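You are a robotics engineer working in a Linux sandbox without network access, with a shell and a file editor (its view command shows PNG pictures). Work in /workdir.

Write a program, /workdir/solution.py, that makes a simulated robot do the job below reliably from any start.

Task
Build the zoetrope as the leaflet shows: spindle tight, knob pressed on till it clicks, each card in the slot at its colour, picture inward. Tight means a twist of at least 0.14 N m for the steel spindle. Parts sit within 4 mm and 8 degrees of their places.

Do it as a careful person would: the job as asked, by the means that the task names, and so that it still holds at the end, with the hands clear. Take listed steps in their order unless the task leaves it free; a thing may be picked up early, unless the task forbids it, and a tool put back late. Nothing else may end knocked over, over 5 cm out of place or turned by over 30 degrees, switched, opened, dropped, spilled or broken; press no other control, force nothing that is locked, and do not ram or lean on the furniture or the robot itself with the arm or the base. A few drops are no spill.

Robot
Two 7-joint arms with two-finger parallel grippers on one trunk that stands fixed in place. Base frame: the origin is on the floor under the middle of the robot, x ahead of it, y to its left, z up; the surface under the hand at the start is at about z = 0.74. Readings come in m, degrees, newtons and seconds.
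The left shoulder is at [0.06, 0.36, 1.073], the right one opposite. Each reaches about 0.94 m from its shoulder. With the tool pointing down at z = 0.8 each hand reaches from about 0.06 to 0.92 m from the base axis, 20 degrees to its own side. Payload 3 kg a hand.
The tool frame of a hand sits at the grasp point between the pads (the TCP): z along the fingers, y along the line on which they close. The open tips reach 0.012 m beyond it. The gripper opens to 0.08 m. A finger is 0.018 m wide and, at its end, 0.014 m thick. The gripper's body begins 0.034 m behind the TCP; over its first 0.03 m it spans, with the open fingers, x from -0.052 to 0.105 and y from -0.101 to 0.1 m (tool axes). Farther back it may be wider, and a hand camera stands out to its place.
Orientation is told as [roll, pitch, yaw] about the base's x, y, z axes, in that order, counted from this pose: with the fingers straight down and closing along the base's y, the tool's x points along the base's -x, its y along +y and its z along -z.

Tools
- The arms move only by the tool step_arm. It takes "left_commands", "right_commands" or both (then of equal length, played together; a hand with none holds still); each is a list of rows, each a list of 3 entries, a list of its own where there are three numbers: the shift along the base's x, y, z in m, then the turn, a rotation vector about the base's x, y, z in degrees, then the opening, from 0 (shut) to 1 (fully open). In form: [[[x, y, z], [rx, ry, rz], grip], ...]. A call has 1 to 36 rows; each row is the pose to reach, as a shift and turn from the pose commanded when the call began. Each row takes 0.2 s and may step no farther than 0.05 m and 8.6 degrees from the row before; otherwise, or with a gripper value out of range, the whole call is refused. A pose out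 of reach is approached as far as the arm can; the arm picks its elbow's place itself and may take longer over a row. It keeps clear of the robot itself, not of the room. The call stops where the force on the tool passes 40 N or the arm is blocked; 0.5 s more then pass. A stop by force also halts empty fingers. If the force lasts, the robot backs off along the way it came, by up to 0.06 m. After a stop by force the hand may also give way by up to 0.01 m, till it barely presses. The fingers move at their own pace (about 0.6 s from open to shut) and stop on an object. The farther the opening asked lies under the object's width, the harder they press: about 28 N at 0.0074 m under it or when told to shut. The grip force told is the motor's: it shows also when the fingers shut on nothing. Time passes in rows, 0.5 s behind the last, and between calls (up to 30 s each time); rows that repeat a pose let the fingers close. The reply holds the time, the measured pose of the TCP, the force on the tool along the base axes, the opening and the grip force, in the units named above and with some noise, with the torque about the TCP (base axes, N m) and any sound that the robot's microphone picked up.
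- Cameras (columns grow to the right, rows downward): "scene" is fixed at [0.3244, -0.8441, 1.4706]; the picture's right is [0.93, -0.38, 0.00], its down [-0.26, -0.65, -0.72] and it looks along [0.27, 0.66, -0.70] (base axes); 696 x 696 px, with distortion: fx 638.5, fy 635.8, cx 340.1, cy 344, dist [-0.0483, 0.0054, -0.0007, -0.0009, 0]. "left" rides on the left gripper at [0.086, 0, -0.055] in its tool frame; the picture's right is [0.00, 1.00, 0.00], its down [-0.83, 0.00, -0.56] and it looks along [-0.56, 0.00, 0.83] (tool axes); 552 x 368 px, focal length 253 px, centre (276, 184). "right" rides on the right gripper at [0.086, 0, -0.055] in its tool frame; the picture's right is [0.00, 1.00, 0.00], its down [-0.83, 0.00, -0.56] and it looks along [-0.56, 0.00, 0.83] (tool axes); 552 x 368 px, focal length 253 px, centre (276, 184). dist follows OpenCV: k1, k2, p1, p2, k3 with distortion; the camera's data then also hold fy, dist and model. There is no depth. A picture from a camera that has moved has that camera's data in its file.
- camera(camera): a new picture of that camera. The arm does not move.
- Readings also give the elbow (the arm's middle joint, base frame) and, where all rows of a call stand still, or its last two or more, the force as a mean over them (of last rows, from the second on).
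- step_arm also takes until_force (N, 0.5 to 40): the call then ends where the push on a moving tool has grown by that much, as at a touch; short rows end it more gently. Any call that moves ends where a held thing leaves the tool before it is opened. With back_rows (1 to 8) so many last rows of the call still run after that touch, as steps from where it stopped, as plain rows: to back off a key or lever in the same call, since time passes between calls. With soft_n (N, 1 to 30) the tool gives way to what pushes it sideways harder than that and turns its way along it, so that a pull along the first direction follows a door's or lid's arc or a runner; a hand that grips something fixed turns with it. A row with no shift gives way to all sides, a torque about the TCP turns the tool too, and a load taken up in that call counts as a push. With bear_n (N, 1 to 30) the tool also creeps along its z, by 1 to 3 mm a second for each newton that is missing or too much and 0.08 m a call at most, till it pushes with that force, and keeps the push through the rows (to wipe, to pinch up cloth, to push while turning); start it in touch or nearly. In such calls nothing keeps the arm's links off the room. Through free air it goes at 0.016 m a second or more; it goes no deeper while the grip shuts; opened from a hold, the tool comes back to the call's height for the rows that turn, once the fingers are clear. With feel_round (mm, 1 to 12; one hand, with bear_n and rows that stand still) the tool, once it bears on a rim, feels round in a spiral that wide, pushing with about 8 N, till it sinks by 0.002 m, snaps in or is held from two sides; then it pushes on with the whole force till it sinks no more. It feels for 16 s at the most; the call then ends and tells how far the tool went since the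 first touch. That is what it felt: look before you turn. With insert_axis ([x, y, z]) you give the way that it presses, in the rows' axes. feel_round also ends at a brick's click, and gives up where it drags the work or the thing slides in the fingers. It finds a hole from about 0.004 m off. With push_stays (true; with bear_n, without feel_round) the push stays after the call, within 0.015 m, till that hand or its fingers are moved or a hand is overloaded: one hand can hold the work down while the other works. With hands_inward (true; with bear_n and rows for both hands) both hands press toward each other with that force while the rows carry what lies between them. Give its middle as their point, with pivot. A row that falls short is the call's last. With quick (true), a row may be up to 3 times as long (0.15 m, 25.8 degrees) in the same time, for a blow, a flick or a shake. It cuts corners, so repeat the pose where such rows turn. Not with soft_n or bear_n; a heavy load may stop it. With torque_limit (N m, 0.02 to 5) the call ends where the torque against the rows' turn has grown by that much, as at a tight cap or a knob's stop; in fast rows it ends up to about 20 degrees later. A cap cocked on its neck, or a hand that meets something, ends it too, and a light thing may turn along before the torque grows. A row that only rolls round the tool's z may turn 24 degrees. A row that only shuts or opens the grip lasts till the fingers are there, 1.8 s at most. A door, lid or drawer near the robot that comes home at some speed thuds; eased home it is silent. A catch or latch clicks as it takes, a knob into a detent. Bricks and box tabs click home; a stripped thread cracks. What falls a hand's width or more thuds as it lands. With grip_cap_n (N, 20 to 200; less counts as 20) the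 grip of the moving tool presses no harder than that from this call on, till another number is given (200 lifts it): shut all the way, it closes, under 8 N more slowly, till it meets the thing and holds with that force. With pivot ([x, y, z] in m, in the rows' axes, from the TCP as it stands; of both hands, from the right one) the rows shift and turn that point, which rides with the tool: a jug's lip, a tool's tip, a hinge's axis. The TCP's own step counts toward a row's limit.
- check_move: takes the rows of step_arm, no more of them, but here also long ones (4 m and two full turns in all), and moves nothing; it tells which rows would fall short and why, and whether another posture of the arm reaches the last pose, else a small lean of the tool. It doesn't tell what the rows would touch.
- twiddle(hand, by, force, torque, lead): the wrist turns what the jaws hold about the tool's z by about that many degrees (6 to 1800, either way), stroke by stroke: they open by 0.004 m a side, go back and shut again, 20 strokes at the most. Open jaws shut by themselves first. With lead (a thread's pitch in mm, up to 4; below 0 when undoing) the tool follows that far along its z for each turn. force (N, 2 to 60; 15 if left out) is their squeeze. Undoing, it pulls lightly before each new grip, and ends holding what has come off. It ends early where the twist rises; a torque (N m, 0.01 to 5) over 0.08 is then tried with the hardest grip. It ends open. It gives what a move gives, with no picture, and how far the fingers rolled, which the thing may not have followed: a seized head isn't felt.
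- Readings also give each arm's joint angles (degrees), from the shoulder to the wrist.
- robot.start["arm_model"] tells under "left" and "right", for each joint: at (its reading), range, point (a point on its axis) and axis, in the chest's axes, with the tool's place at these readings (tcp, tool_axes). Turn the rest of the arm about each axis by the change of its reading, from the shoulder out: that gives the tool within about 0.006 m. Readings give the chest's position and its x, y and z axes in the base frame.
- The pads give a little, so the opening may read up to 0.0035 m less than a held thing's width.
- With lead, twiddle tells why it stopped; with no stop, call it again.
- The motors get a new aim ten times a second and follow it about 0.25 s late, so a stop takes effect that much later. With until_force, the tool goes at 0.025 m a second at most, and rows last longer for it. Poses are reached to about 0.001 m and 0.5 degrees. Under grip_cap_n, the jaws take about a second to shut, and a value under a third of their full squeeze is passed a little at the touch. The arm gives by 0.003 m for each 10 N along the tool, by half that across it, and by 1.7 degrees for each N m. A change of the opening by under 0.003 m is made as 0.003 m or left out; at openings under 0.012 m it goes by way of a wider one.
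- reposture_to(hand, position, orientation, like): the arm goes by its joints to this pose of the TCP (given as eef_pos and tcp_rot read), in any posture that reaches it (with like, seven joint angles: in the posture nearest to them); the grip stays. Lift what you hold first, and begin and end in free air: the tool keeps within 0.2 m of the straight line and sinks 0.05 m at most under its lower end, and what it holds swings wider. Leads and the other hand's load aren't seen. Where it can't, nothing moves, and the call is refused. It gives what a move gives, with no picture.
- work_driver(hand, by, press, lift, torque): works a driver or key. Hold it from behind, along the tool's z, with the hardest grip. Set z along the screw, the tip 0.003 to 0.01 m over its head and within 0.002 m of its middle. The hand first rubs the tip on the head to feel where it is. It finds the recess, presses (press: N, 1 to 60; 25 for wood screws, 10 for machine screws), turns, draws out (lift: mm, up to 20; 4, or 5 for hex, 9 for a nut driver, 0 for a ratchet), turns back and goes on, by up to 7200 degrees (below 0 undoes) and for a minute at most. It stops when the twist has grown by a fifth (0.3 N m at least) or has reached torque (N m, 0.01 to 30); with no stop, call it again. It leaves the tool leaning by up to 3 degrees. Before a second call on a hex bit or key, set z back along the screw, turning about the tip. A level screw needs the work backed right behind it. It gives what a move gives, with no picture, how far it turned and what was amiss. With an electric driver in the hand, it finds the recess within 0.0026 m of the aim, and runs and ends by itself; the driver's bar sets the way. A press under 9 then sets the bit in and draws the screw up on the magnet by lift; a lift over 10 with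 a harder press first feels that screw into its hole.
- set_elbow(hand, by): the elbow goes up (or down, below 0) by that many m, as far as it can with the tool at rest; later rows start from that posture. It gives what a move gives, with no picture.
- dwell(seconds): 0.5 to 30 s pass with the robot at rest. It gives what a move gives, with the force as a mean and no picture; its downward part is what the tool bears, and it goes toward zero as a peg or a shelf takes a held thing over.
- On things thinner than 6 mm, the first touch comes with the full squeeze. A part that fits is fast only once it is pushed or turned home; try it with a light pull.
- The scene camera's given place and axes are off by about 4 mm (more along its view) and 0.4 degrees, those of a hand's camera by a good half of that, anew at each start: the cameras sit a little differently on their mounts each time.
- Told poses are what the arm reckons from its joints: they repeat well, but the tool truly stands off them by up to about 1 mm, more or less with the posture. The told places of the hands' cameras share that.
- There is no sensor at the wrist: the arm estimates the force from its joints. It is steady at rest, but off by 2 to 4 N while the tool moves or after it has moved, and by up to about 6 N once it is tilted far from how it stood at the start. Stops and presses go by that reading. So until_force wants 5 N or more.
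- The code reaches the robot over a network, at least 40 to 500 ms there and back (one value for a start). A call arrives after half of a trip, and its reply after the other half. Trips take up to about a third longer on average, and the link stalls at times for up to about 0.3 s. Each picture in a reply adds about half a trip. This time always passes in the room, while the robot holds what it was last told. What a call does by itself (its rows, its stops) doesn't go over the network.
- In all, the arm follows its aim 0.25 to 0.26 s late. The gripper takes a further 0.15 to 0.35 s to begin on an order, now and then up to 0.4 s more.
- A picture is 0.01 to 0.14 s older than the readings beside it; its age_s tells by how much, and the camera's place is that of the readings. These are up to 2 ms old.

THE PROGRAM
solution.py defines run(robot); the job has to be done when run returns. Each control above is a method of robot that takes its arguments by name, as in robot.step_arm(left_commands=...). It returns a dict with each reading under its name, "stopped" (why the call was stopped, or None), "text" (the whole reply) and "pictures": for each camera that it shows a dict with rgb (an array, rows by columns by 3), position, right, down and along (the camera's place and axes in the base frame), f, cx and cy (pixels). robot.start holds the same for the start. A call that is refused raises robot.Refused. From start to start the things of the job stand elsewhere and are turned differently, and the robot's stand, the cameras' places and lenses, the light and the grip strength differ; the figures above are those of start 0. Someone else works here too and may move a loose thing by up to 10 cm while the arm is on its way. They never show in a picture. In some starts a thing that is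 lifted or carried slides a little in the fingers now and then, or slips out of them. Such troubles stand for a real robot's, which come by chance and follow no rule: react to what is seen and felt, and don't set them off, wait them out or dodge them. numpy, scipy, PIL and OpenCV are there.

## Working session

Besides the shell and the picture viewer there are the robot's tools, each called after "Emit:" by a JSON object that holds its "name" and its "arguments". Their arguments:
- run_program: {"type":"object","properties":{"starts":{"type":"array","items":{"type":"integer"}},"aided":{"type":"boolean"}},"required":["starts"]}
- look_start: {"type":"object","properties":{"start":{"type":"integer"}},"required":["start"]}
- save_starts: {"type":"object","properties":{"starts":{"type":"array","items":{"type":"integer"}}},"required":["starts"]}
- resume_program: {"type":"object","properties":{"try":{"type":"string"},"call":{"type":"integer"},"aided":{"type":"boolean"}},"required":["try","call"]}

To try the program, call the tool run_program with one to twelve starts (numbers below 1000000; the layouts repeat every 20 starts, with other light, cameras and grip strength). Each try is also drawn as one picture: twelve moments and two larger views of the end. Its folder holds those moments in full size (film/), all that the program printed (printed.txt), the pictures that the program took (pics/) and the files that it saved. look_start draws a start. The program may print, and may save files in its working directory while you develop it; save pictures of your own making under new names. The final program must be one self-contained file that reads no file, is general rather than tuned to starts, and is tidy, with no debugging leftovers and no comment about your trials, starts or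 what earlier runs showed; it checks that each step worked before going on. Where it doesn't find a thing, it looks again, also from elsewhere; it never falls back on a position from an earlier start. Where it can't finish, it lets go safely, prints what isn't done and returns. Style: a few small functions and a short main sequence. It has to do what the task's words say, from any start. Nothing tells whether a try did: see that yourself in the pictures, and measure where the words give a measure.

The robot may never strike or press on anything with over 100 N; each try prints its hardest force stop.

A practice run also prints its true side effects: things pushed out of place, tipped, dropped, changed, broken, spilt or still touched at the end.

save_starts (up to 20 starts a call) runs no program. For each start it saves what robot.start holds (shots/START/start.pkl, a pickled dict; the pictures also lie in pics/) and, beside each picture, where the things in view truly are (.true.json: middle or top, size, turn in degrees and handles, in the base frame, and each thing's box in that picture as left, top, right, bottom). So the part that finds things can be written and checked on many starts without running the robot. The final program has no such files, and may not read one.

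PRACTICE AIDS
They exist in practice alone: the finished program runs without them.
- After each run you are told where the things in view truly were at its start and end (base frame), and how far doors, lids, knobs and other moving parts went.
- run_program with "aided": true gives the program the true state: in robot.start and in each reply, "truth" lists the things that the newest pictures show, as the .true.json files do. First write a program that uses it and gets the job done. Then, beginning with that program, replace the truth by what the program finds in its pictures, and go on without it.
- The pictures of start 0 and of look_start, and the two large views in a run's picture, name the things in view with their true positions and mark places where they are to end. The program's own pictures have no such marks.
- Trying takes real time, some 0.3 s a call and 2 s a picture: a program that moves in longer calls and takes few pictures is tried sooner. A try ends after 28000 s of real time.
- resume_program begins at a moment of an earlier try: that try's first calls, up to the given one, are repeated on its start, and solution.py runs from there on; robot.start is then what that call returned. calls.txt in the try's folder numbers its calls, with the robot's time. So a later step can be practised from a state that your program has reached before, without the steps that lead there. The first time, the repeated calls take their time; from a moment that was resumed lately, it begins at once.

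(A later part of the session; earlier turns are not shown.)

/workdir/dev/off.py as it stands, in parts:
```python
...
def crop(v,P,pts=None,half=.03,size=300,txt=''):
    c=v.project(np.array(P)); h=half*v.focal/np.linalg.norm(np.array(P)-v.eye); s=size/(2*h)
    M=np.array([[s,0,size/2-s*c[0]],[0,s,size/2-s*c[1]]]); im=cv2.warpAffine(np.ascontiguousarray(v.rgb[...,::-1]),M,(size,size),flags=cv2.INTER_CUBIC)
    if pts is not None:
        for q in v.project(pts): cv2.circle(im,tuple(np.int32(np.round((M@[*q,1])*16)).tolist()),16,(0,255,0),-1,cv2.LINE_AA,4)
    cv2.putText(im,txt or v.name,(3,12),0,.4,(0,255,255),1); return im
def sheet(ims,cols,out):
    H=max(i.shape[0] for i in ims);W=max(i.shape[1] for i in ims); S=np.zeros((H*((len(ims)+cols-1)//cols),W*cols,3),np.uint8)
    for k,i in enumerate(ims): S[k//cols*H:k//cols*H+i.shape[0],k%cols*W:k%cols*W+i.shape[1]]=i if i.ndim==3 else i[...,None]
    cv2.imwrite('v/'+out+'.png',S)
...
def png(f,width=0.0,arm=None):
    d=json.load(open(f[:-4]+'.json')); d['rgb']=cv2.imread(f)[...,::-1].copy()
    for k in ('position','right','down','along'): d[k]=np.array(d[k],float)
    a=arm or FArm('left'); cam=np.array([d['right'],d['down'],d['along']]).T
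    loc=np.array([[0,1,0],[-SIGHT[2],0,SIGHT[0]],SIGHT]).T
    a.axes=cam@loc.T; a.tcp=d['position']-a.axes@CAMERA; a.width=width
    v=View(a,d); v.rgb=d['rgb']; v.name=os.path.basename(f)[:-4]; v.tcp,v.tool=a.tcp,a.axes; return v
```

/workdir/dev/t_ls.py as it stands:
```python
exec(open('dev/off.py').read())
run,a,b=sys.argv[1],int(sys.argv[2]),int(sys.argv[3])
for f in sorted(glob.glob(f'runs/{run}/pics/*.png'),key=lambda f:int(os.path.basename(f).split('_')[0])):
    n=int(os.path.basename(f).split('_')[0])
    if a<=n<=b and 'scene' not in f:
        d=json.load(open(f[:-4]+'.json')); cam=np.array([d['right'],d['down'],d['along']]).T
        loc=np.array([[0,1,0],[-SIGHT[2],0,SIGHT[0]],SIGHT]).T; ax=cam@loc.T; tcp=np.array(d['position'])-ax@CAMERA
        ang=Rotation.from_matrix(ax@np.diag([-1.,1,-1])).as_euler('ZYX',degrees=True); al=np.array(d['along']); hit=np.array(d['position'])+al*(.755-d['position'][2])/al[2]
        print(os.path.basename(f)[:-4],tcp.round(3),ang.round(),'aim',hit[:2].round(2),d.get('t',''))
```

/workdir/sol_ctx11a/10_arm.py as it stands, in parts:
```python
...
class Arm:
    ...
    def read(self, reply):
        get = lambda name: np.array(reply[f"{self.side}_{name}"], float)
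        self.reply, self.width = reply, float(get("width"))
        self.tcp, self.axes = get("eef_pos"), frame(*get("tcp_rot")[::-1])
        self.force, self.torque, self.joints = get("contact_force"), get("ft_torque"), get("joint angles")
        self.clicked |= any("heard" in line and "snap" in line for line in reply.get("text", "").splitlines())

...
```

```bash
cd /workdir; python dev/t_ls.py 054_start1039 280 900 | awk '{print}' | cut -c1-100 | head -150; cat dev/hook1.py | head -80; cat dev/x8.py
```

```text
281_left [0.59  0.007 0.91 ] [-34.   0.   0.] aim [ 0.64 -0.02] 
290_left [0.495 0.405 0.874] [-91.  -0.   0.] aim [0.49 0.37] 
296_left [0.55  0.4   0.854] [-91.  -0.   0.] aim [0.55 0.38] 
298_left [0.569 0.083 0.916] [15. -0.  0.] aim [0.63 0.1 ] 
306_left [0.59  0.006 0.945] [45. -0.  0.] aim [0.65 0.06] 
309_left [0.558 0.256 0.874] [-91.  -0.  -0.] aim [0.56 0.22] 
314_left [0.613 0.255 0.854] [-91.  -0.   0.] aim [0.61 0.24] 
316_left [0.569 0.083 0.916] [15. -0. -0.] aim [0.63 0.1 ] 
324_left [0.59  0.007 0.945] [45. -0.  0.] aim [0.65 0.06] 
327_left [0.692 0.325 0.874] [-91.   0.  -0.] aim [0.69 0.29] 
332_left [0.746 0.324 0.853] [-91.  -0.  -0.] aim [0.75 0.31] 
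334_left [0.569 0.084 0.917] [15. -0. -0.] aim [0.63 0.1 ] 
342_left [0.59  0.007 0.945] [45. -0.  0.] aim [0.65 0.07] 
345_left [0.56  0.399 0.874] [-91.  -0.  -0.] aim [0.56 0.37] 
350_left [0.615 0.4   0.854] [-91.   0.  -0.] aim [0.61 0.38] 
352_left [0.569 0.083 0.917] [15.  0.  0.] aim [0.63 0.1 ] 
360_left [0.591 0.006 0.945] [45. -0.  0.] aim [0.65 0.06] 
363_left [0.624 0.255 0.874] [-91.  -0.  -0.] aim [0.62 0.22] 
368_left [0.68  0.254 0.854] [-91.   0.  -0.] aim [0.68 0.24] 
371_left [0.59  0.007 0.945] [-91.  -0.   0.] aim [ 0.59 -0.07] 
373_left [0.59  0.006 0.945] [-31.  -0.  -0.] aim [ 0.66 -0.04] 
375_left [0.59  0.007 0.945] [29.  0. -0.] aim [0.66 0.05] 
377_left [0.497 0.446 0.99 ] [-15.  -0.  -0.] aim [0.61 0.42] 
379_left [0.658 0.446 0.99 ] [-15.  -0.  -0.] aim [0.76 0.42] 
381_left [0.658 0.246 0.99 ] [-15.   0.   0.] aim [0.76 0.22] 
383_left [0.497 0.246 0.99 ] [-15.   0.   0.] aim [0.6  0.22] 
388_right [ 0.538 -0.027  1.012] [35. 10. -0.] aim [0.6  0.01] 
390_right [ 0.569 -0.005  0.93 ] [35. 10. -0.] aim [0.6  0.01] 
394_left [0.63  0.151 0.972] [-140.   10.    0.] aim [0.59 0.12] 
396_left [0.589 0.169 0.972] [-90.  10.   0.] aim [0.59 0.12] 
398_left [0.549 0.151 0.972] [-40.  10.   0.] aim [0.59 0.12] 
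400_left [0.68  0.279 0.975] [-151.   10.    0.] aim [0.63 0.25] 
402_left [0.645 0.305 0.976] [-101.   10.    0.] aim [0.64 0.25] 
405_left [0.602 0.294 0.976] [-51.  10.   0.] aim [0.64 0.25] 
413_right [ 0.538 -0.027  1.013] [35. 10. -0.] aim [0.6  0.01] 
415_right [ 0.57  -0.005  0.931] [35. 10. -0.] aim [0.6  0.02] 
420_left [0.642 0.265 0.974] [-143.   10.    0.] aim [0.6  0.23] 
422_left [0.603 0.285 0.975] [-93.  10.   0.] aim [0.6  0.23] 
424_left [0.562 0.269 0.975] [-43.  10.  -0.] aim [0.6  0.23] 
426_left [0.493 0.329 0.874] [-91.  -0.  -0.] aim [0.49 0.3 ] 
431_left [0.548 0.328 0.854] [-91.  -0.  -0.] aim [0.55 0.31] 
434_left [0.589 0.007 0.945] [-22.  -0.   0.] aim [ 0.66 -0.02] 
436_left [0.59  0.007 0.945] [-82.   0.  -0.] aim [ 0.6  -0.07] 
438_left [0.59  0.007 0.945] [-142.   -0.   -0.] aim [ 0.53 -0.04] 
440_left [0.518 0.485 0.99 ] [-30.  -0.  -0.] aim [0.61 0.43] 
442_left [0.678 0.485 0.99 ] [-30.  -0.  -0.] aim [0.77 0.43] 
445_left [0.678 0.285 0.989] [-30.  -0.  -0.] aim [0.77 0.23] 
447_left [0.518 0.285 0.99 ] [-30.  -0.  -0.] aim [0.61 0.23] 
451_right [ 0.538 -0.027  1.012] [35. 10. -0.] aim [0.6  0.01] 
453_right [ 0.569 -0.006  0.931] [35. 10. -0.] aim [0.6  0.01] 
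457_left [0.629 0.15  0.972] [-140.   10.    0.] aim [0.59 0.12] 
459_left [0.59  0.169 0.971] [-90.  10.   0.] aim [0.59 0.11] 
461_left [0.55  0.15  0.972] [-40.  10.   0.] aim [0.59 0.12] 
470_right [ 0.539 -0.026  1.012] [35. 10. -0.] aim [0.6  0.01] 
472_right [ 0.569 -0.005  0.931] [35. 10. -0.] aim [0.6  0.02] 
476_left [0.554 0.187 0.957] [-116.   10.   -0.] aim [0.53 0.15] 
478_left [0.51  0.189 0.957] [-67.  10.  -0.] aim [0.53 0.15] 
480_left [0.481 0.155 0.956] [-16.  10.   0.] aim [0.52 0.14] 
489_right [ 0.539 -0.026  1.012] [35. 10. -0.] aim [0.6  0.01] 
491_right [ 0.569 -0.005  0.931] [35. 10. -0.] aim [0.6  0.01] 
495_left [0.37  0.192 0.958] [-82.  10.   0.] aim [0.38 0.15] 
497_left [0.333 0.168 0.957] [-32.  10.   0.] aim [0.37 0.14] 
499_left [0.328 0.124 0.957] [17. 10.  0.] aim [0.37 0.14] 
501_left [0.357 0.579 0.96 ] [-0. 20.  0.] aim [0.37 0.58] 
504_left [0.357 0.719 0.96 ] [-0. 20.  0.] aim [0.37 0.72] 
511_left [0.403 0.409 0.957] [-110.   10.   -0.] aim [0.39 0.36] 
513_left [0.359 0.406 0.956] [-60.  10.  -0.] aim [0.38 0.37] 
515_left [0.334 0.37  0.956] [-10.  10.  -0.] aim [0.38 0.36] 
523_left [0.406 0.608 0.957] [-119.   10.   -0.] aim [0.38 0.57] 
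525_left [0.362 0.611 0.957] [-69.  10.   0.] aim [0.38 0.57] 
527_left [0.331 0.579 0.957] [-20.  10.   0.] aim [0.38 0.56] 
533_left [0.399 0.73  0.958] [-122.   10.    0.] aim [0.37 0.69] 
535_left [0.356 0.735 0.958] [-72.  10.   0.] aim [0.37 0.69] 
537_left [0.323 0.706 0.957] [-22.  10.   0.] aim [0.37 0.69] 
544_left [0.399 0.729 0.956] [-122.   10.   -0.] aim [0.37 0.69] 
546_left [0.356 0.736 0.956] [-72.  10.  -0.] aim [0.37 0.69] 
548_left [0.324 0.705 0.956] [-22.  10.  -0.] aim [0.37 0.69] 
556_right [ 0.432 -0.025  1.051] [ 65. -40.   0.] aim [0.81 0.78] 
558_right [ 0.486 -0.038  1.052] [ 85. -40.  -0.] aim [0.56 0.85] 
567_right [ 0.434 -0.024  1.052] [ 65. -40.   0.] aim [0.82 0.8 ] 
569_right [ 0.488 -0.038  1.052] [ 85. -40.  -0.] aim [0.57 0.86] 
588_left [0.434 0.023 1.051] [-65. -40.   0.] aim [ 0.82 -0.79] 
590_left [0.488 0.038 1.052] [-84. -40.  -0.] aim [ 0.57 -0.85] 
597_left [0.434 0.023 1.051] [-65. -40.   0.] aim [ 0.81 -0.78] 
599_left [0.487 0.037 1.052] [-85. -40.   0.] aim [ 0.57 -0.87] 
604_right [0.61  0.084 0.915] [-15.  -1.   0.] aim [0.67 0.07] 
612_right [0.589 0.007 0.945] [45. -0. -0.] aim [0.65 0.06] 
616_left [0.626 0.398 0.873] [-91.   0.   0.] aim [0.63 0.37] 
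621_left [0.681 0.397 0.854] [-91.  -0.   0.] aim [0.68 0.38] 
623_left [0.57  0.083 0.916] [14. -0.  0.] aim [0.63 0.1 ] 
632_left [0.59  0.006 0.945] [45. -0. -0.] aim [0.65 0.06] 
634_left [0.69  0.254 0.874] [-91.   0.   0.] aim [0.69 0.22] 
639_left [0.745 0.253 0.854] [-91.   0.  -0.] aim [0.74 0.23] 
641_left [0.57  0.083 0.916] [15. -0. -0.] aim [0.63 0.1 ] 
649_left [0.59  0.006 0.945] [45.  0.  0.] aim [0.65 0.06] 
651_left [0.559 0.328 0.874] [-91.  -0.  -0.] aim [0.56 0.29] 
656_left [0.614 0.327 0.854] [-91.  -0.  -0.] aim [0.61 0.31] 
659_left [0.59  0.006 0.944] [-74.  -0.   0.] aim [ 0.61 -0.07] 
661_left [0.59  0.006 0.945] [-133.    0.   -0.] aim [ 0.54 -0.05] 
664_left [0.59  0.006 0.945] [166.  -0.  -0.] aim [0.51 0.03] 
667_left [0.478 0.405 0.989] [-0. -0.  0.] aim [0.59 0.41] 
669_left [0.638 0.405 0.99 ] [-0. -0. -0.] aim [0.75 0.4 ] 
671_left [0.638 0.205 0.99 ] [ 0. -0. -0.] aim [0.75 0.2 ] 
673_left [0.478 0.205 0.989] [ 0. -0. -0.] aim [0.59 0.2 ] 
677_right [ 0.539 -0.027  1.013] [35. 10. -0.] aim [0.6  0.01] 
679_right [ 0.569 -0.006  0.931] [35. 10. -0.] aim [0.6  0.01] 
683_left [0.629 0.15  0.972] [-140.   10.   -0.] aim [0.59 0.12] 
685_left [0.589 0.169 0.972] [-90.  10.   0.] aim [0.59 0.11] 
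687_left [0.549 0.151 0.973] [-40.  10.   0.] aim [0.59 0.12] 
689_left [0.615 0.108 0.988] [-131.   10.   -0.] aim [0.57 0.06] 
691_left [0.572 0.121 0.988] [-81.  10.   0.] aim [0.58 0.06] 
693_left [0.535 0.096 0.988] [-31.  10.  -0.] aim [0.59 0.06] 
695_left [0.741 0.254 0.972] [-164.   10.   -0.] aim [0.69 0.24] 
698_left [0.712 0.287 0.972] [-114.   10.    0.] aim [0.69 0.24] 
700_left [0.669 0.286 0.972] [-64.  10.   0.] aim [0.69 0.24] 
702_left [0.604 0.351 0.974] [-136.   10.   -0.] aim [0.57 0.31] 
704_left [0.563 0.367 0.974] [-86.  10.   0.] aim [0.57 0.31] 
706_left [0.524 0.346 0.974] [-36.  10.   0.] aim [0.57 0.31] 
713_left [0.391 0.365 0.973] [-105.   10.   -0.] aim [0.38 0.31] 
715_left [0.347 0.357 0.974] [-55.  10.   0.] aim [0.38 0.31] 
717_left [0.325 0.319 0.974] [-5. 10.  0.] aim [0.38 0.31] 
719_left [0.39  0.364 0.974] [-105.   10.   -0.] aim [0.37 0.31] 
721_left [0.347 0.357 0.974] [-55.  10.  -0.] aim [0.38 0.31] 
723_left [0.325 0.319 0.974] [-5. 10.  0.] aim [0.38 0.32] 
726_left [0.526 0.356 0.972] [-123.   10.   -0.] aim [0.5  0.31] 
728_left [0.482 0.362 0.972] [-73.  10.   0.] aim [0.5  0.31] 
730_left [0.449 0.334 0.972] [-23.  10.   0.] aim [0.5  0.31] 
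736_left [0.382 0.331 0.971] [-102.   10.    0.] aim [0.37 0.28] 
738_left [0.34  0.32  0.971] [-51.  10.  -0.] aim [0.37 0.28] 
740_left [0.32  0.281 0.972] [-1. 10.  0.] aim [0.37 0.28] 
742_left [0.382 0.33  0.971] [-101.   10.   -0.] aim [0.37 0.28] 
744_left [0.339 0.32  0.971] [-51.  10.   0.] aim [0.37 0.28] 
746_left [0.32  0.28  0.971] [-1. 10.  0.] aim [0.37 0.28] 
748_left [0.526 0.356 0.973] [-123.   10.   -0.] aim [0.5  0.31] 
750_left [0.482 0.363 0.972] [-73.  10.  -0.] aim [0.5  0.31] 
752_left [0.449 0.333 0.972] [-23.  10.   0.] aim [0.5  0.31] 
759_left [0.382 0.33  0.971] [-101.   10.    0.] aim [0.37 0.28] 
761_left [0.339 0.32  0.972] [-51.  10.  -0.] aim [0.37 0.28] 
763_left [0.319 0.281 0.971] [-1. 10. -0.] aim [0.37 0.28] 
765_left [0.381 0.33  0.971] [-101.   10.   -0.] aim [0.37 0.28] 
767_left [0.339 0.32  0.972] [-52.  10.   0.] aim [0.37 0.28] 
769_left [0.319 0.281 0.972] [-2. 10.  0.] aim [0.37 0.28] 
771_left [0.524 0.357 0.973] [-123.   10.   -0.] aim [0.49 0.31] 
773_left [0.481 0.362 0.973] [-73.  10.   0.] aim [0.5  0.31] 
775_left [0.448 0.333 0.973] [-23.  10.   0.] aim [0.5  0.31] 
781_left [0.381 0.33  0.972] [-102.   10.   -0.] aim [0.37 0.28] 
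783_left [0.339 0.32  0.971] [-51.  10.   0.] aim [0.37 0.28] 
785_left [0.319 0.28  0.971] [-1. 10.  0.] aim [0.37 0.28] 
788_left [0.382 0.33  0.972] [-101.   10.   -0.] aim [0.37 0.28] 
790_left [0.339 0.32  0.971] [-51.  10.   0.] aim [0.37 0.28] 


# ---- dev hook
import os, sys, pickle, time, traceback
np.set_printoptions(precision=4,suppress=True,linewidth=250)
LOG=open('log.txt','a') if os.path.exists('printed.txt') else sys.stdout
def log(*a): print(*a,file=LOG,flush=True)
class Dev: truth=None; n=0; calls=0; t=0; known={}
class Spy:
    def __init__(s,robot): s._r=robot; s.start=robot.start; s.Refused=robot.Refused; Dev.truth=robot.start.get('truth'); Dev.last=robot.start
    def __getattr__(s,name):
        f=getattr(s._r,name)
        def g(**k):
            r=f(**k); Dev.calls+=1
            if r.get('truth'): Dev.truth=r['truth']
            if 'left_eef_pos' in r:
                Dev.last=r; Dev.t=r['t']
                ex=[l[:200] for l in r['text'].split('\n') if not l.startswith(('left','right','chest','t:','stops so','stopped','truth'))]
                if ex and any(ex): log('      text',Dev.calls,ex,r.get('heard'))
                for kk in r:
                    if 'out of reach' in kk:
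                        h=kk.split()[0]; log('      REACH',Dev.calls,h,r[kk][:230],r[h+'_eef_pos'],r[h+'_tcp_rot'],r[h+'_joint angles'])
                for h in ('left','right'):
                    a=getattr(getattr(Dev,'bench',None),h,None)
                    if a is not None and a.held and r.get('truth'):
                        ax=frame(*r[h+'_tcp_rot'][::-1]); tcp=np.array(r[h+'_eef_pos'])
                        c=[t for t in r['truth'] if t['name'].split()[-1]==a.held.shape.name]
                        if c:
                            t=min(c,key=lambda t:np.linalg.norm(t['centre']-tcp)); rel=(t['centre']-tcp)@ax; o=Dev.known.get(h)
                            if 'release' not in [f.name for f in traceback.extract_stack()[-8:]] and o and o[0]==t['name'] and o[2]==Dev.calls-1 and np.linalg.norm(rel-o[1])>.002: log('      SLIDE',Dev.calls,t['name'][:8],((rel-o[1])*1000).round(1),'tilt',t['tilt'],'z',tcp[2],traceback.extract_stack()[-4].name,traceback.extract_stack()[-5].name)
                            Dev.known[h]=(t['name'],rel,Dev.calls)
                if name=='reposture_to': log('      swing',Dev.calls,k['hand'][0],np.round(k['position'],2),np.round(r[k['hand']+'_joint angles']).astype(int),traceback.extract_stack()[-4].name)
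                fr=[f.name for f in traceback.extract_stack()]
                if any(v in fr for v in VERBOSE):
                    h='left' if 'left_commands' in k else 'right'; tr={t['name'].split()[-1]:t for t in Dev.truth or []}
                    log('      .',Dev.calls,fr[-4:-2][0],h[0],r[h+'_eef_pos'],r[h+'_tcp_rot'],'w',r[h+'_width'],'F',r[h+'_contact_force'],'T',r[h+'_ft_torque'][2],[tr[n]['yaw'] for n in ('foot','spindle') if n in tr])
                if r['stopped'] and "row's line" not in r['stopped']: log('      STOP',Dev.calls,r['stopped'][:200])
            if name=='camera':
                c=k['camera']; d=dict(r['pictures'][c]); a=getattr(Dev.bench,c)
                d.update(read={k:v for k,v in Dev.last.items() if k not in('pictures','text','arm_model','truth')},truth=Dev.truth,cam=c,mount=a.mount,shifts=a.shifts[:12],held=a.held and (a.held.shape.name,a.held.pos,a.held.rot),call=Dev.calls)
                tag=sys._getframe(2).f_code.co_name; tag=sys._getframe(3).f_code.co_name if tag=='look_at' else tag
                pickle.dump(d,open(f'p{Dev.n:03d}_{c}_{tag}.pkl','wb')); Dev.n+=1
            return r
        return g
TO={'foot':-.017,'spindle':-.021,'dish':-.015,'card':.042}
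def terr(p):
    if p is None: return 'None'
    s=f'{p.shape.name} {p.pos} s{p.score:.2f}'
    c=[t for t in Dev.truth or [] if p.shape.name in t['name'].split()[-1:]]
    if c:
        o=p.pos-TO.get(p.shape.name,0)*p.axis; t=min(c,key=lambda t:np.linalg.norm(t['centre']-o)); s+=f" err{((o-t['centre'])*1000).round(1)} tilt{t['tilt']}"
    return s
def wrap(name,after):
    f=globals()[name]
    def g(*a,**k):
        r=f(*a,**k)
        try: log('  ',f'#{Dev.calls} p{Dev.n-1}',name,after(r,*a))
        except Exception: log(traceback.format_exc())
        return r
    globals()[name]=g
wrap('survey_parts',lambda r,b,*a:'\n      '.join([terr(b.foot),terr(b.dish)]+[terr(g[0])+' '+str([round(float(p.score),2) for p in g[1:]]) for g in b.guesses.values() if g]))
wrap('survey_cards',lambda r,b,*a:' '.join(f'{n[:3]}{c}' for n,c in b.cards.items())+f' rack {b.rack.pos} {b.rack.score:.2f}')
wrap('calibrate',lambda r,b,a:f'{terr(b.foot)} {(a.mount[:3]*1000).round(1)} {np.degrees(a.mount[3:]).round(2)}')
wrap('inspect',lambda r,*a:terr(r[0]))
wrap('shut_on',lambda r,a,p,w:f'{terr(p)} w{a.width} ang{a.ang.round()} held{(a.held.pos*1000).round(1)}')
wrap('watch_base',lambda r,b,v:terr(b.dish if 'dish' in b.built else b.foot))
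wrap('lower',lambda r,a,g,*x:f'{terr(a.carried())} above{(a.carried().pos[2]-g[2])*1000:.1f} F{a.force}')
_regard=regard
def regard(arm,view=None):
    if arm.held.shape is CARD: return
    h=arm.held; e=terr(arm.carried()); _regard(arm,view)
    log('  ',f'#{Dev.calls} p{Dev.n-1} regard',e[e.find('err'):],'->',terr(arm.carried()),f'{arm.looks.score:.2f}','d',((arm.held.pos-h.pos)*1000).round(1),'pitch',round(upright(arm,0)[1],1))
_attempt=attempt
_lower=lower
def lower(arm,goal,*a):
    try: return _lower(arm,goal,*a)
    except Mishap:
        if arm.held: log('   lower failed',terr(arm.carried()),goal,arm.force,arm.joints)
        raise
def attempt(bench,name,*a):

# practice harness: drops only on some starts
import random
class Drops(dict):
    def get(s,k,d):
        if k not in s:
            r=random.Random(k); s[k]={c:r.random() for c in r.sample(list(COLOURS),2)} if k in CARD_DROPS else {}
        return s[k]
DROPS=Drops(); CARD_DROPS=(5,); KNOB_DROPS={32:(.0,.04),28:(-.035,-.03)}
_fetch_card=fetch_card
def fetch_card(b,colour):
    arm=_fetch_card(b,colour); share=DROPS.get(Dev.start,{}).pop(colour,None)
    if share is None: return arm
    slot=slot_of(b.dish,colour); yaw=wrapped(heading(slot.rot[:, 0]) - 90 * np.sign(arm.held.rot[1, 0]), arm.easy_yaw(slot.pos))
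    ang=np.array(upright(arm,yaw)); pos=slot.pos+.035*UP-frame(*ang)@arm.held.pos
    arm.plan([*arm.pos[:2],.98]).plan([*pos[:2],.98],ang).plan(pos,hold=1)
    n=len(arm.queue); k=int(2+share*(n-5))
    arm.queue=[(p,a,g if i<k else .013) for i,(p,a,g) in enumerate(arm.queue)][:k+4]
    arm.play(); arm.held=None; arm.resync(); arm.jaws(0.0); log('DROP',colour,k,n,arm.tcp)
    raise Mishap('test drop')
_over_base=over_base
def over_base(b,arm,height,yaw):
    if arm.held.shape is KNOB and Dev.start in KNOB_DROPS:
        carry(arm,b.foot.pos*[1,1,0]+[*KNOB_DROPS.pop(Dev.start),.87],yaw); arm.jaws(.035); arm.held=None; arm.jaws(0.0); log('DROP knob'); raise Mishap('test drop')
    return _over_base(b,arm,height,yaw)
```

```bash
cd /workdir; python dev/t_ls.py 054_start1039 790 1400 | cut -c1-100 | tail -70; tail -150 runs/054_start1039/calls.txt | head -40; ls runs/054_start1039/film
```

```text
1069_left [0.336 0.316 0.971] [-51.  10.   0.] aim [0.37 0.28] 
1071_left [0.317 0.277 0.971] [-1. 10.  0.] aim [0.37 0.28] 
1073_left [0.524 0.353 0.971] [-123.   10.   -0.] aim [0.49 0.31] 
1075_left [0.479 0.359 0.971] [-73.  10.  -0.] aim [0.49 0.31] 
1077_left [0.447 0.329 0.971] [-22.  10.  -0.] aim [0.5  0.31] 
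1083_left [0.38  0.327 0.971] [-101.   10.    0.] aim [0.37 0.27] 
1085_left [0.337 0.316 0.972] [-51.  10.   0.] aim [0.37 0.28] 
1087_left [0.317 0.276 0.971] [-1. 10.  0.] aim [0.37 0.28] 
1089_left [0.379 0.327 0.971] [-101.   10.   -0.] aim [0.37 0.27] 
1091_left [0.337 0.316 0.971] [-51.  10.   0.] aim [0.37 0.28] 
1093_left [0.318 0.277 0.972] [-1. 10.  0.] aim [0.37 0.28] 
1095_left [0.523 0.353 0.972] [-123.   10.   -0.] aim [0.49 0.31] 
1097_left [0.48  0.359 0.971] [-73.  10.   0.] aim [0.5  0.31] 
1099_left [0.447 0.329 0.971] [-23.  10.  -0.] aim [0.49 0.31] 
1108_left [0.379 0.326 0.971] [-101.   10.   -0.] aim [0.37 0.27] 
1110_left [0.336 0.316 0.971] [-51.  10.  -0.] aim [0.37 0.27] 
1112_left [0.317 0.276 0.971] [-1. 10.  0.] aim [0.37 0.28] 
1114_left [0.379 0.326 0.971] [-101.   10.   -0.] aim [0.37 0.27] 
1116_left [0.336 0.316 0.971] [-51.  10.  -0.] aim [0.37 0.27] 
1118_left [0.317 0.276 0.971] [-1. 10.  0.] aim [0.37 0.28] 
1120_left [0.523 0.352 0.971] [-122.   10.   -0.] aim [0.49 0.31] 
1122_left [0.479 0.359 0.971] [-73.  10.  -0.] aim [0.49 0.31] 
1124_left [0.447 0.329 0.971] [-23.  10.   0.] aim [0.5  0.31] 
1130_left [0.378 0.327 0.97 ] [-100.   10.    0.] aim [0.37 0.27] 
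1132_left [0.336 0.315 0.971] [-51.  10.  -0.] aim [0.37 0.27] 
1134_left [0.317 0.276 0.971] [-1. 10.  0.] aim [0.37 0.28] 
1136_left [0.379 0.327 0.971] [-101.   10.   -0.] aim [0.37 0.27] 
1138_left [0.336 0.316 0.97 ] [-50.  10.   0.] aim [0.37 0.28] 
1140_left [0.317 0.275 0.971] [-0. 10.  0.] aim [0.37 0.28] 
1142_left [0.523 0.353 0.971] [-122.   10.   -0.] aim [0.49 0.31] 
1144_left [0.479 0.358 0.97 ] [-73.  10.   0.] aim [0.5  0.31] 
1146_left [0.446 0.328 0.971] [-22.  10.   0.] aim [0.5  0.31] 
1152_left [0.692 0.398 0.874] [-91.  -0.   0.] aim [0.69 0.37] 
1158_left [0.747 0.397 0.854] [-91.  -0.   0.] aim [0.75 0.38] 
1160_left [0.609 0.084 0.917] [-14.   0.  -0.] aim [0.67 0.07] 
1168_left [0.59  0.006 0.945] [45. -0. -0.] aim [0.65 0.06] 
1170_left [0.491 0.258 0.874] [-91.  -0.  -0.] aim [0.49 0.22] 
1175_left [0.547 0.255 0.854] [-91.  -0.   0.] aim [0.55 0.24] 
1177_left [0.57  0.083 0.917] [15. -0. -0.] aim [0.63 0.1 ] 
1185_left [0.59  0.006 0.945] [45. -0. -0.] aim [0.65 0.06] 
1187_left [0.626 0.326 0.873] [-91.   0.   0.] aim [0.63 0.29] 
1192_left [0.68  0.326 0.854] [-91.   0.   0.] aim [0.68 0.31] 
1194_left [0.569 0.083 0.916] [15.  0.  0.] aim [0.63 0.1 ] 
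1202_left [0.591 0.006 0.945] [15.  0.  0.] aim [0.67 0.03] 
1204_left [0.497 0.445 0.99 ] [-15.  -0.   0.] aim [0.61 0.42] 
1206_left [0.657 0.445 0.99 ] [-15.  -0.   0.] aim [0.77 0.42] 
1208_left [0.658 0.245 0.99 ] [-15.  -0.   0.] aim [0.77 0.22] 
1210_left [0.497 0.246 0.99 ] [-15.  -0.   0.] aim [0.61 0.22] 
1214_right [ 0.539 -0.026  1.013] [35. 10. -0.] aim [0.6  0.01] 
1216_right [ 0.569 -0.006  0.931] [35. 10. -0.] aim [0.6  0.01] 
1220_left [0.648 0.268 0.975] [-144.   10.    0.] aim [0.61 0.24] 
1222_left [0.609 0.289 0.975] [-94.  10.   0.] aim [0.61 0.23] 
1224_left [0.569 0.273 0.975] [-44.  10.   0.] aim [0.61 0.23] 
1232_left [0.393 0.288 0.975] [-99.  10.  -0.] aim [0.39 0.23] 
1234_left [0.351 0.276 0.975] [-49.  10.   0.] aim [0.39 0.24] 
1236_left [0.334 0.235 0.975] [ 1. 10.  0.] aim [0.39 0.24] 
1238_left [0.471 0.293 0.998] [-110.   10.   -0.] aim [0.45 0.23] 
1240_left [0.427 0.289 0.998] [-60.  10.   0.] aim [0.46 0.23] 
1242_left [0.402 0.253 0.998] [-10.  10.   0.] aim [0.47 0.24] 
1250_right [ 0.539 -0.027  1.012] [35. 10. -0.] aim [0.6  0.01] 
1252_right [ 0.569 -0.006  0.93 ] [35. 10. -0.] aim [0.6  0.01] 
1256_left [0.368 0.255 0.97 ] [-91.  10.  -0.] aim [0.37 0.2 ] 
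1258_left [0.327 0.237 0.971] [-41.  10.   0.] aim [0.37 0.2 ] 
1260_left [0.314 0.194 0.971] [ 9. 10.  0.] aim [0.37 0.2 ] 
1262_left [0.368 0.254 0.971] [-91.  10.  -0.] aim [0.37 0.2 ] 
1264_left [0.327 0.236 0.971] [-41.  10.   0.] aim [0.37 0.2 ] 
1266_left [0.315 0.194 0.971] [ 9. 10.  0.] aim [0.37 0.2 ] 
1268_left [0.508 0.28  0.968] [-115.   10.    0.] aim [0.49 0.23] 
1270_left [0.464 0.28  0.968] [-65.  10.   0.] aim [0.49 0.23] 
1272_left [0.435 0.246 0.968] [-15.  10.   0.] aim [0.49 0.23] 
1157 2499.2 s step_arm
1158 2500.7 s step_arm
1159 2503.6 s step_arm
1160 2506.1 s step_arm
1161 2506.2 s camera
1162 2509.0 s step_arm
1163 2509.2 s camera
1164 2511.9 s step_arm
1165 2512.1 s camera
1166 2517.0 s step_arm
1167 2517.1 s camera
1168 2519.9 s step_arm
1169 2520.1 s camera
1170 2522.9 s step_arm
1171 2523.1 s camera
1172 2528.3 s step_arm
1173 2533.0 s step_arm
1174 2539.1 s step_arm
1175 2541.9 s step_arm
1176 2543.2 s step_arm
1177 2545.1 s reposture_to
1178 2548.2 s step_arm
1179 2548.4 s camera
1180 2549.8 s step_arm
1181 2550.0 s camera
1182 2551.4 s step_arm
1183 2554.2 s reposture_to
1184 2557.9 s step_arm
1185 2558.0 s camera
1186 2560.8 s step_arm
1187 2560.9 s camera
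1188 2563.9 s step_arm
1189 2564.1 s camera
1190 2568.5 s step_arm
1191 2568.6 s camera
1192 2571.3 s step_arm
1193 2571.5 s camera
1194 2574.3 s step_arm
1195 2574.4 s camera
1196 2581.0 s step_arm
00_0s.png
01_74s.png
02_155s.png
03_243s.png
04_381s.png
05_588s.png
06_910s.png
07_1130s.png
08_1395s.png
09_1725s.png
10_2361s.png
11_2695s.png
```

View /workdir/runs/054_start1039/film.png

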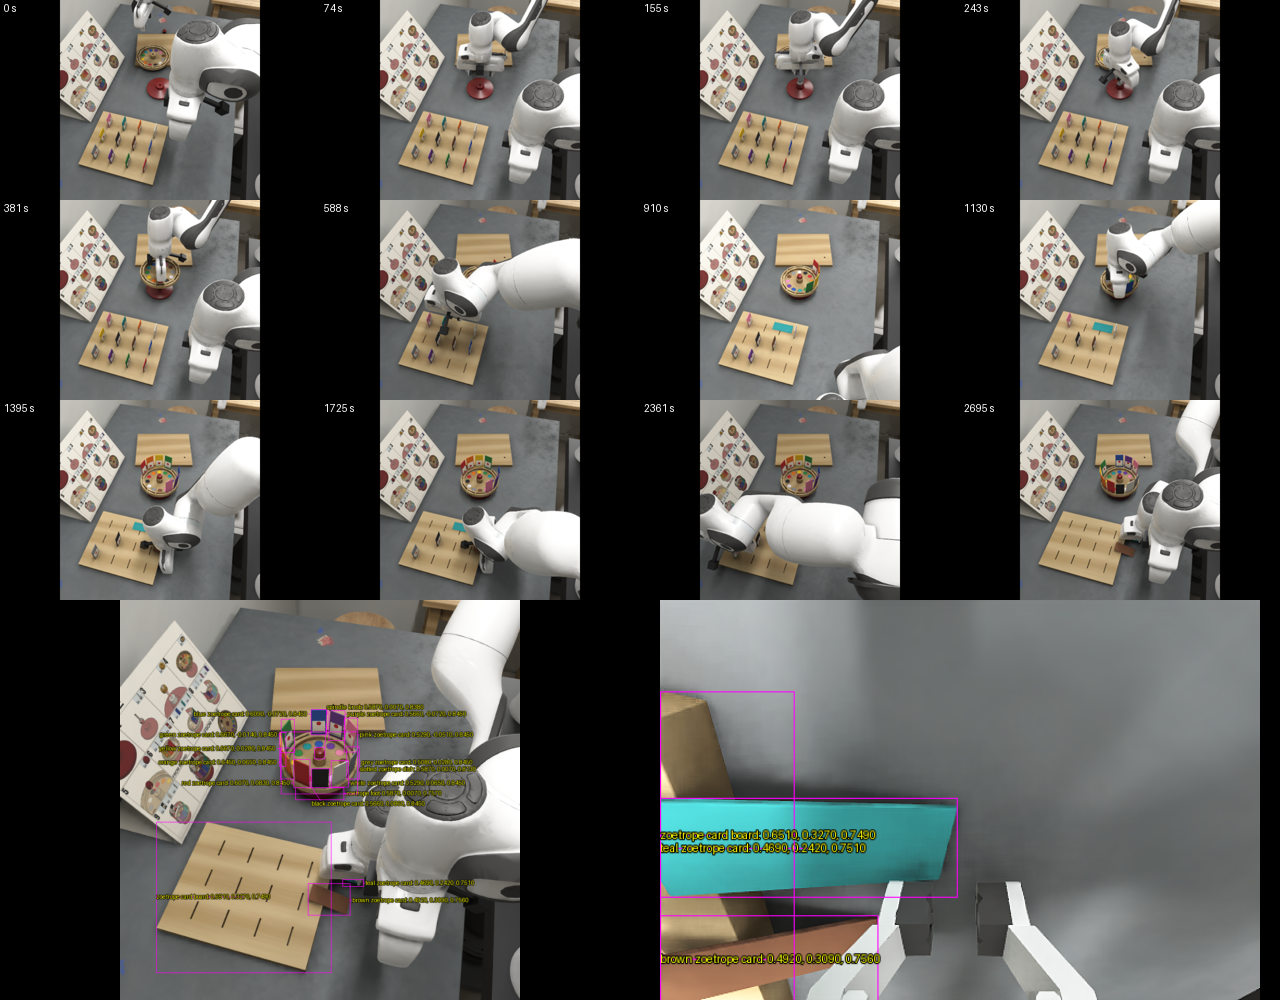

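```bash
cd /workdir; ls dev; cat > dev/t_v.py <<'E'
exec(open('dev/off.py').read())
run=sys.argv[1]; P=np.array(eval(sys.argv[2])); ims=[]
for n in sys.argv[3:]:
    f=glob.glob(f'runs/{run}/pics/{int(n):03d}_*.png')[0]; v=png(f); ims.append(crop(v,P,half=.09,size=320))
sheet(ims,4,'a')
E
python dev/t_v.py 054_start1039 "[.5,.31,.755]" 702 704 706 726 728 730 748 750 752 1142 1144 1146
```

```text
base.py
cal0.py
cal1.py
chk1.py
e1.py
e10.py
e11.py
e12.py
e13.py
e2.py
e3.py
e4.py
e5.py
e6.py
e7.py
e8.py
e9.py
e_a.py
ed.py
hook0.py
hook1.py
lay.py
lg.sh
mk.sh
mk2.sh
mk3.sh
off.py
old_10_arm.py
prof.py
sheet.py
t1.py
t10.py
t11.py
t12.py
t13.py
t14.py
t2.py
t20.py
t21.py
t22.py
t23.py
t24.py
t25.py
t26.py
t27.py
t3.py
t4.py
t5.py
t6.py
t7.py
t8.py
t9.py
t_a.py
t_chk.py
t_ck.py
t_ls.py
t_rec.py
t_sp.py
t_sw.py
t_sw2.py
topdown.py
vis0.py
x1.py
x10.py
x2.py
x3.py
x4.py
x5.py
x6.py
x7.py
x8.py
x9.py
```

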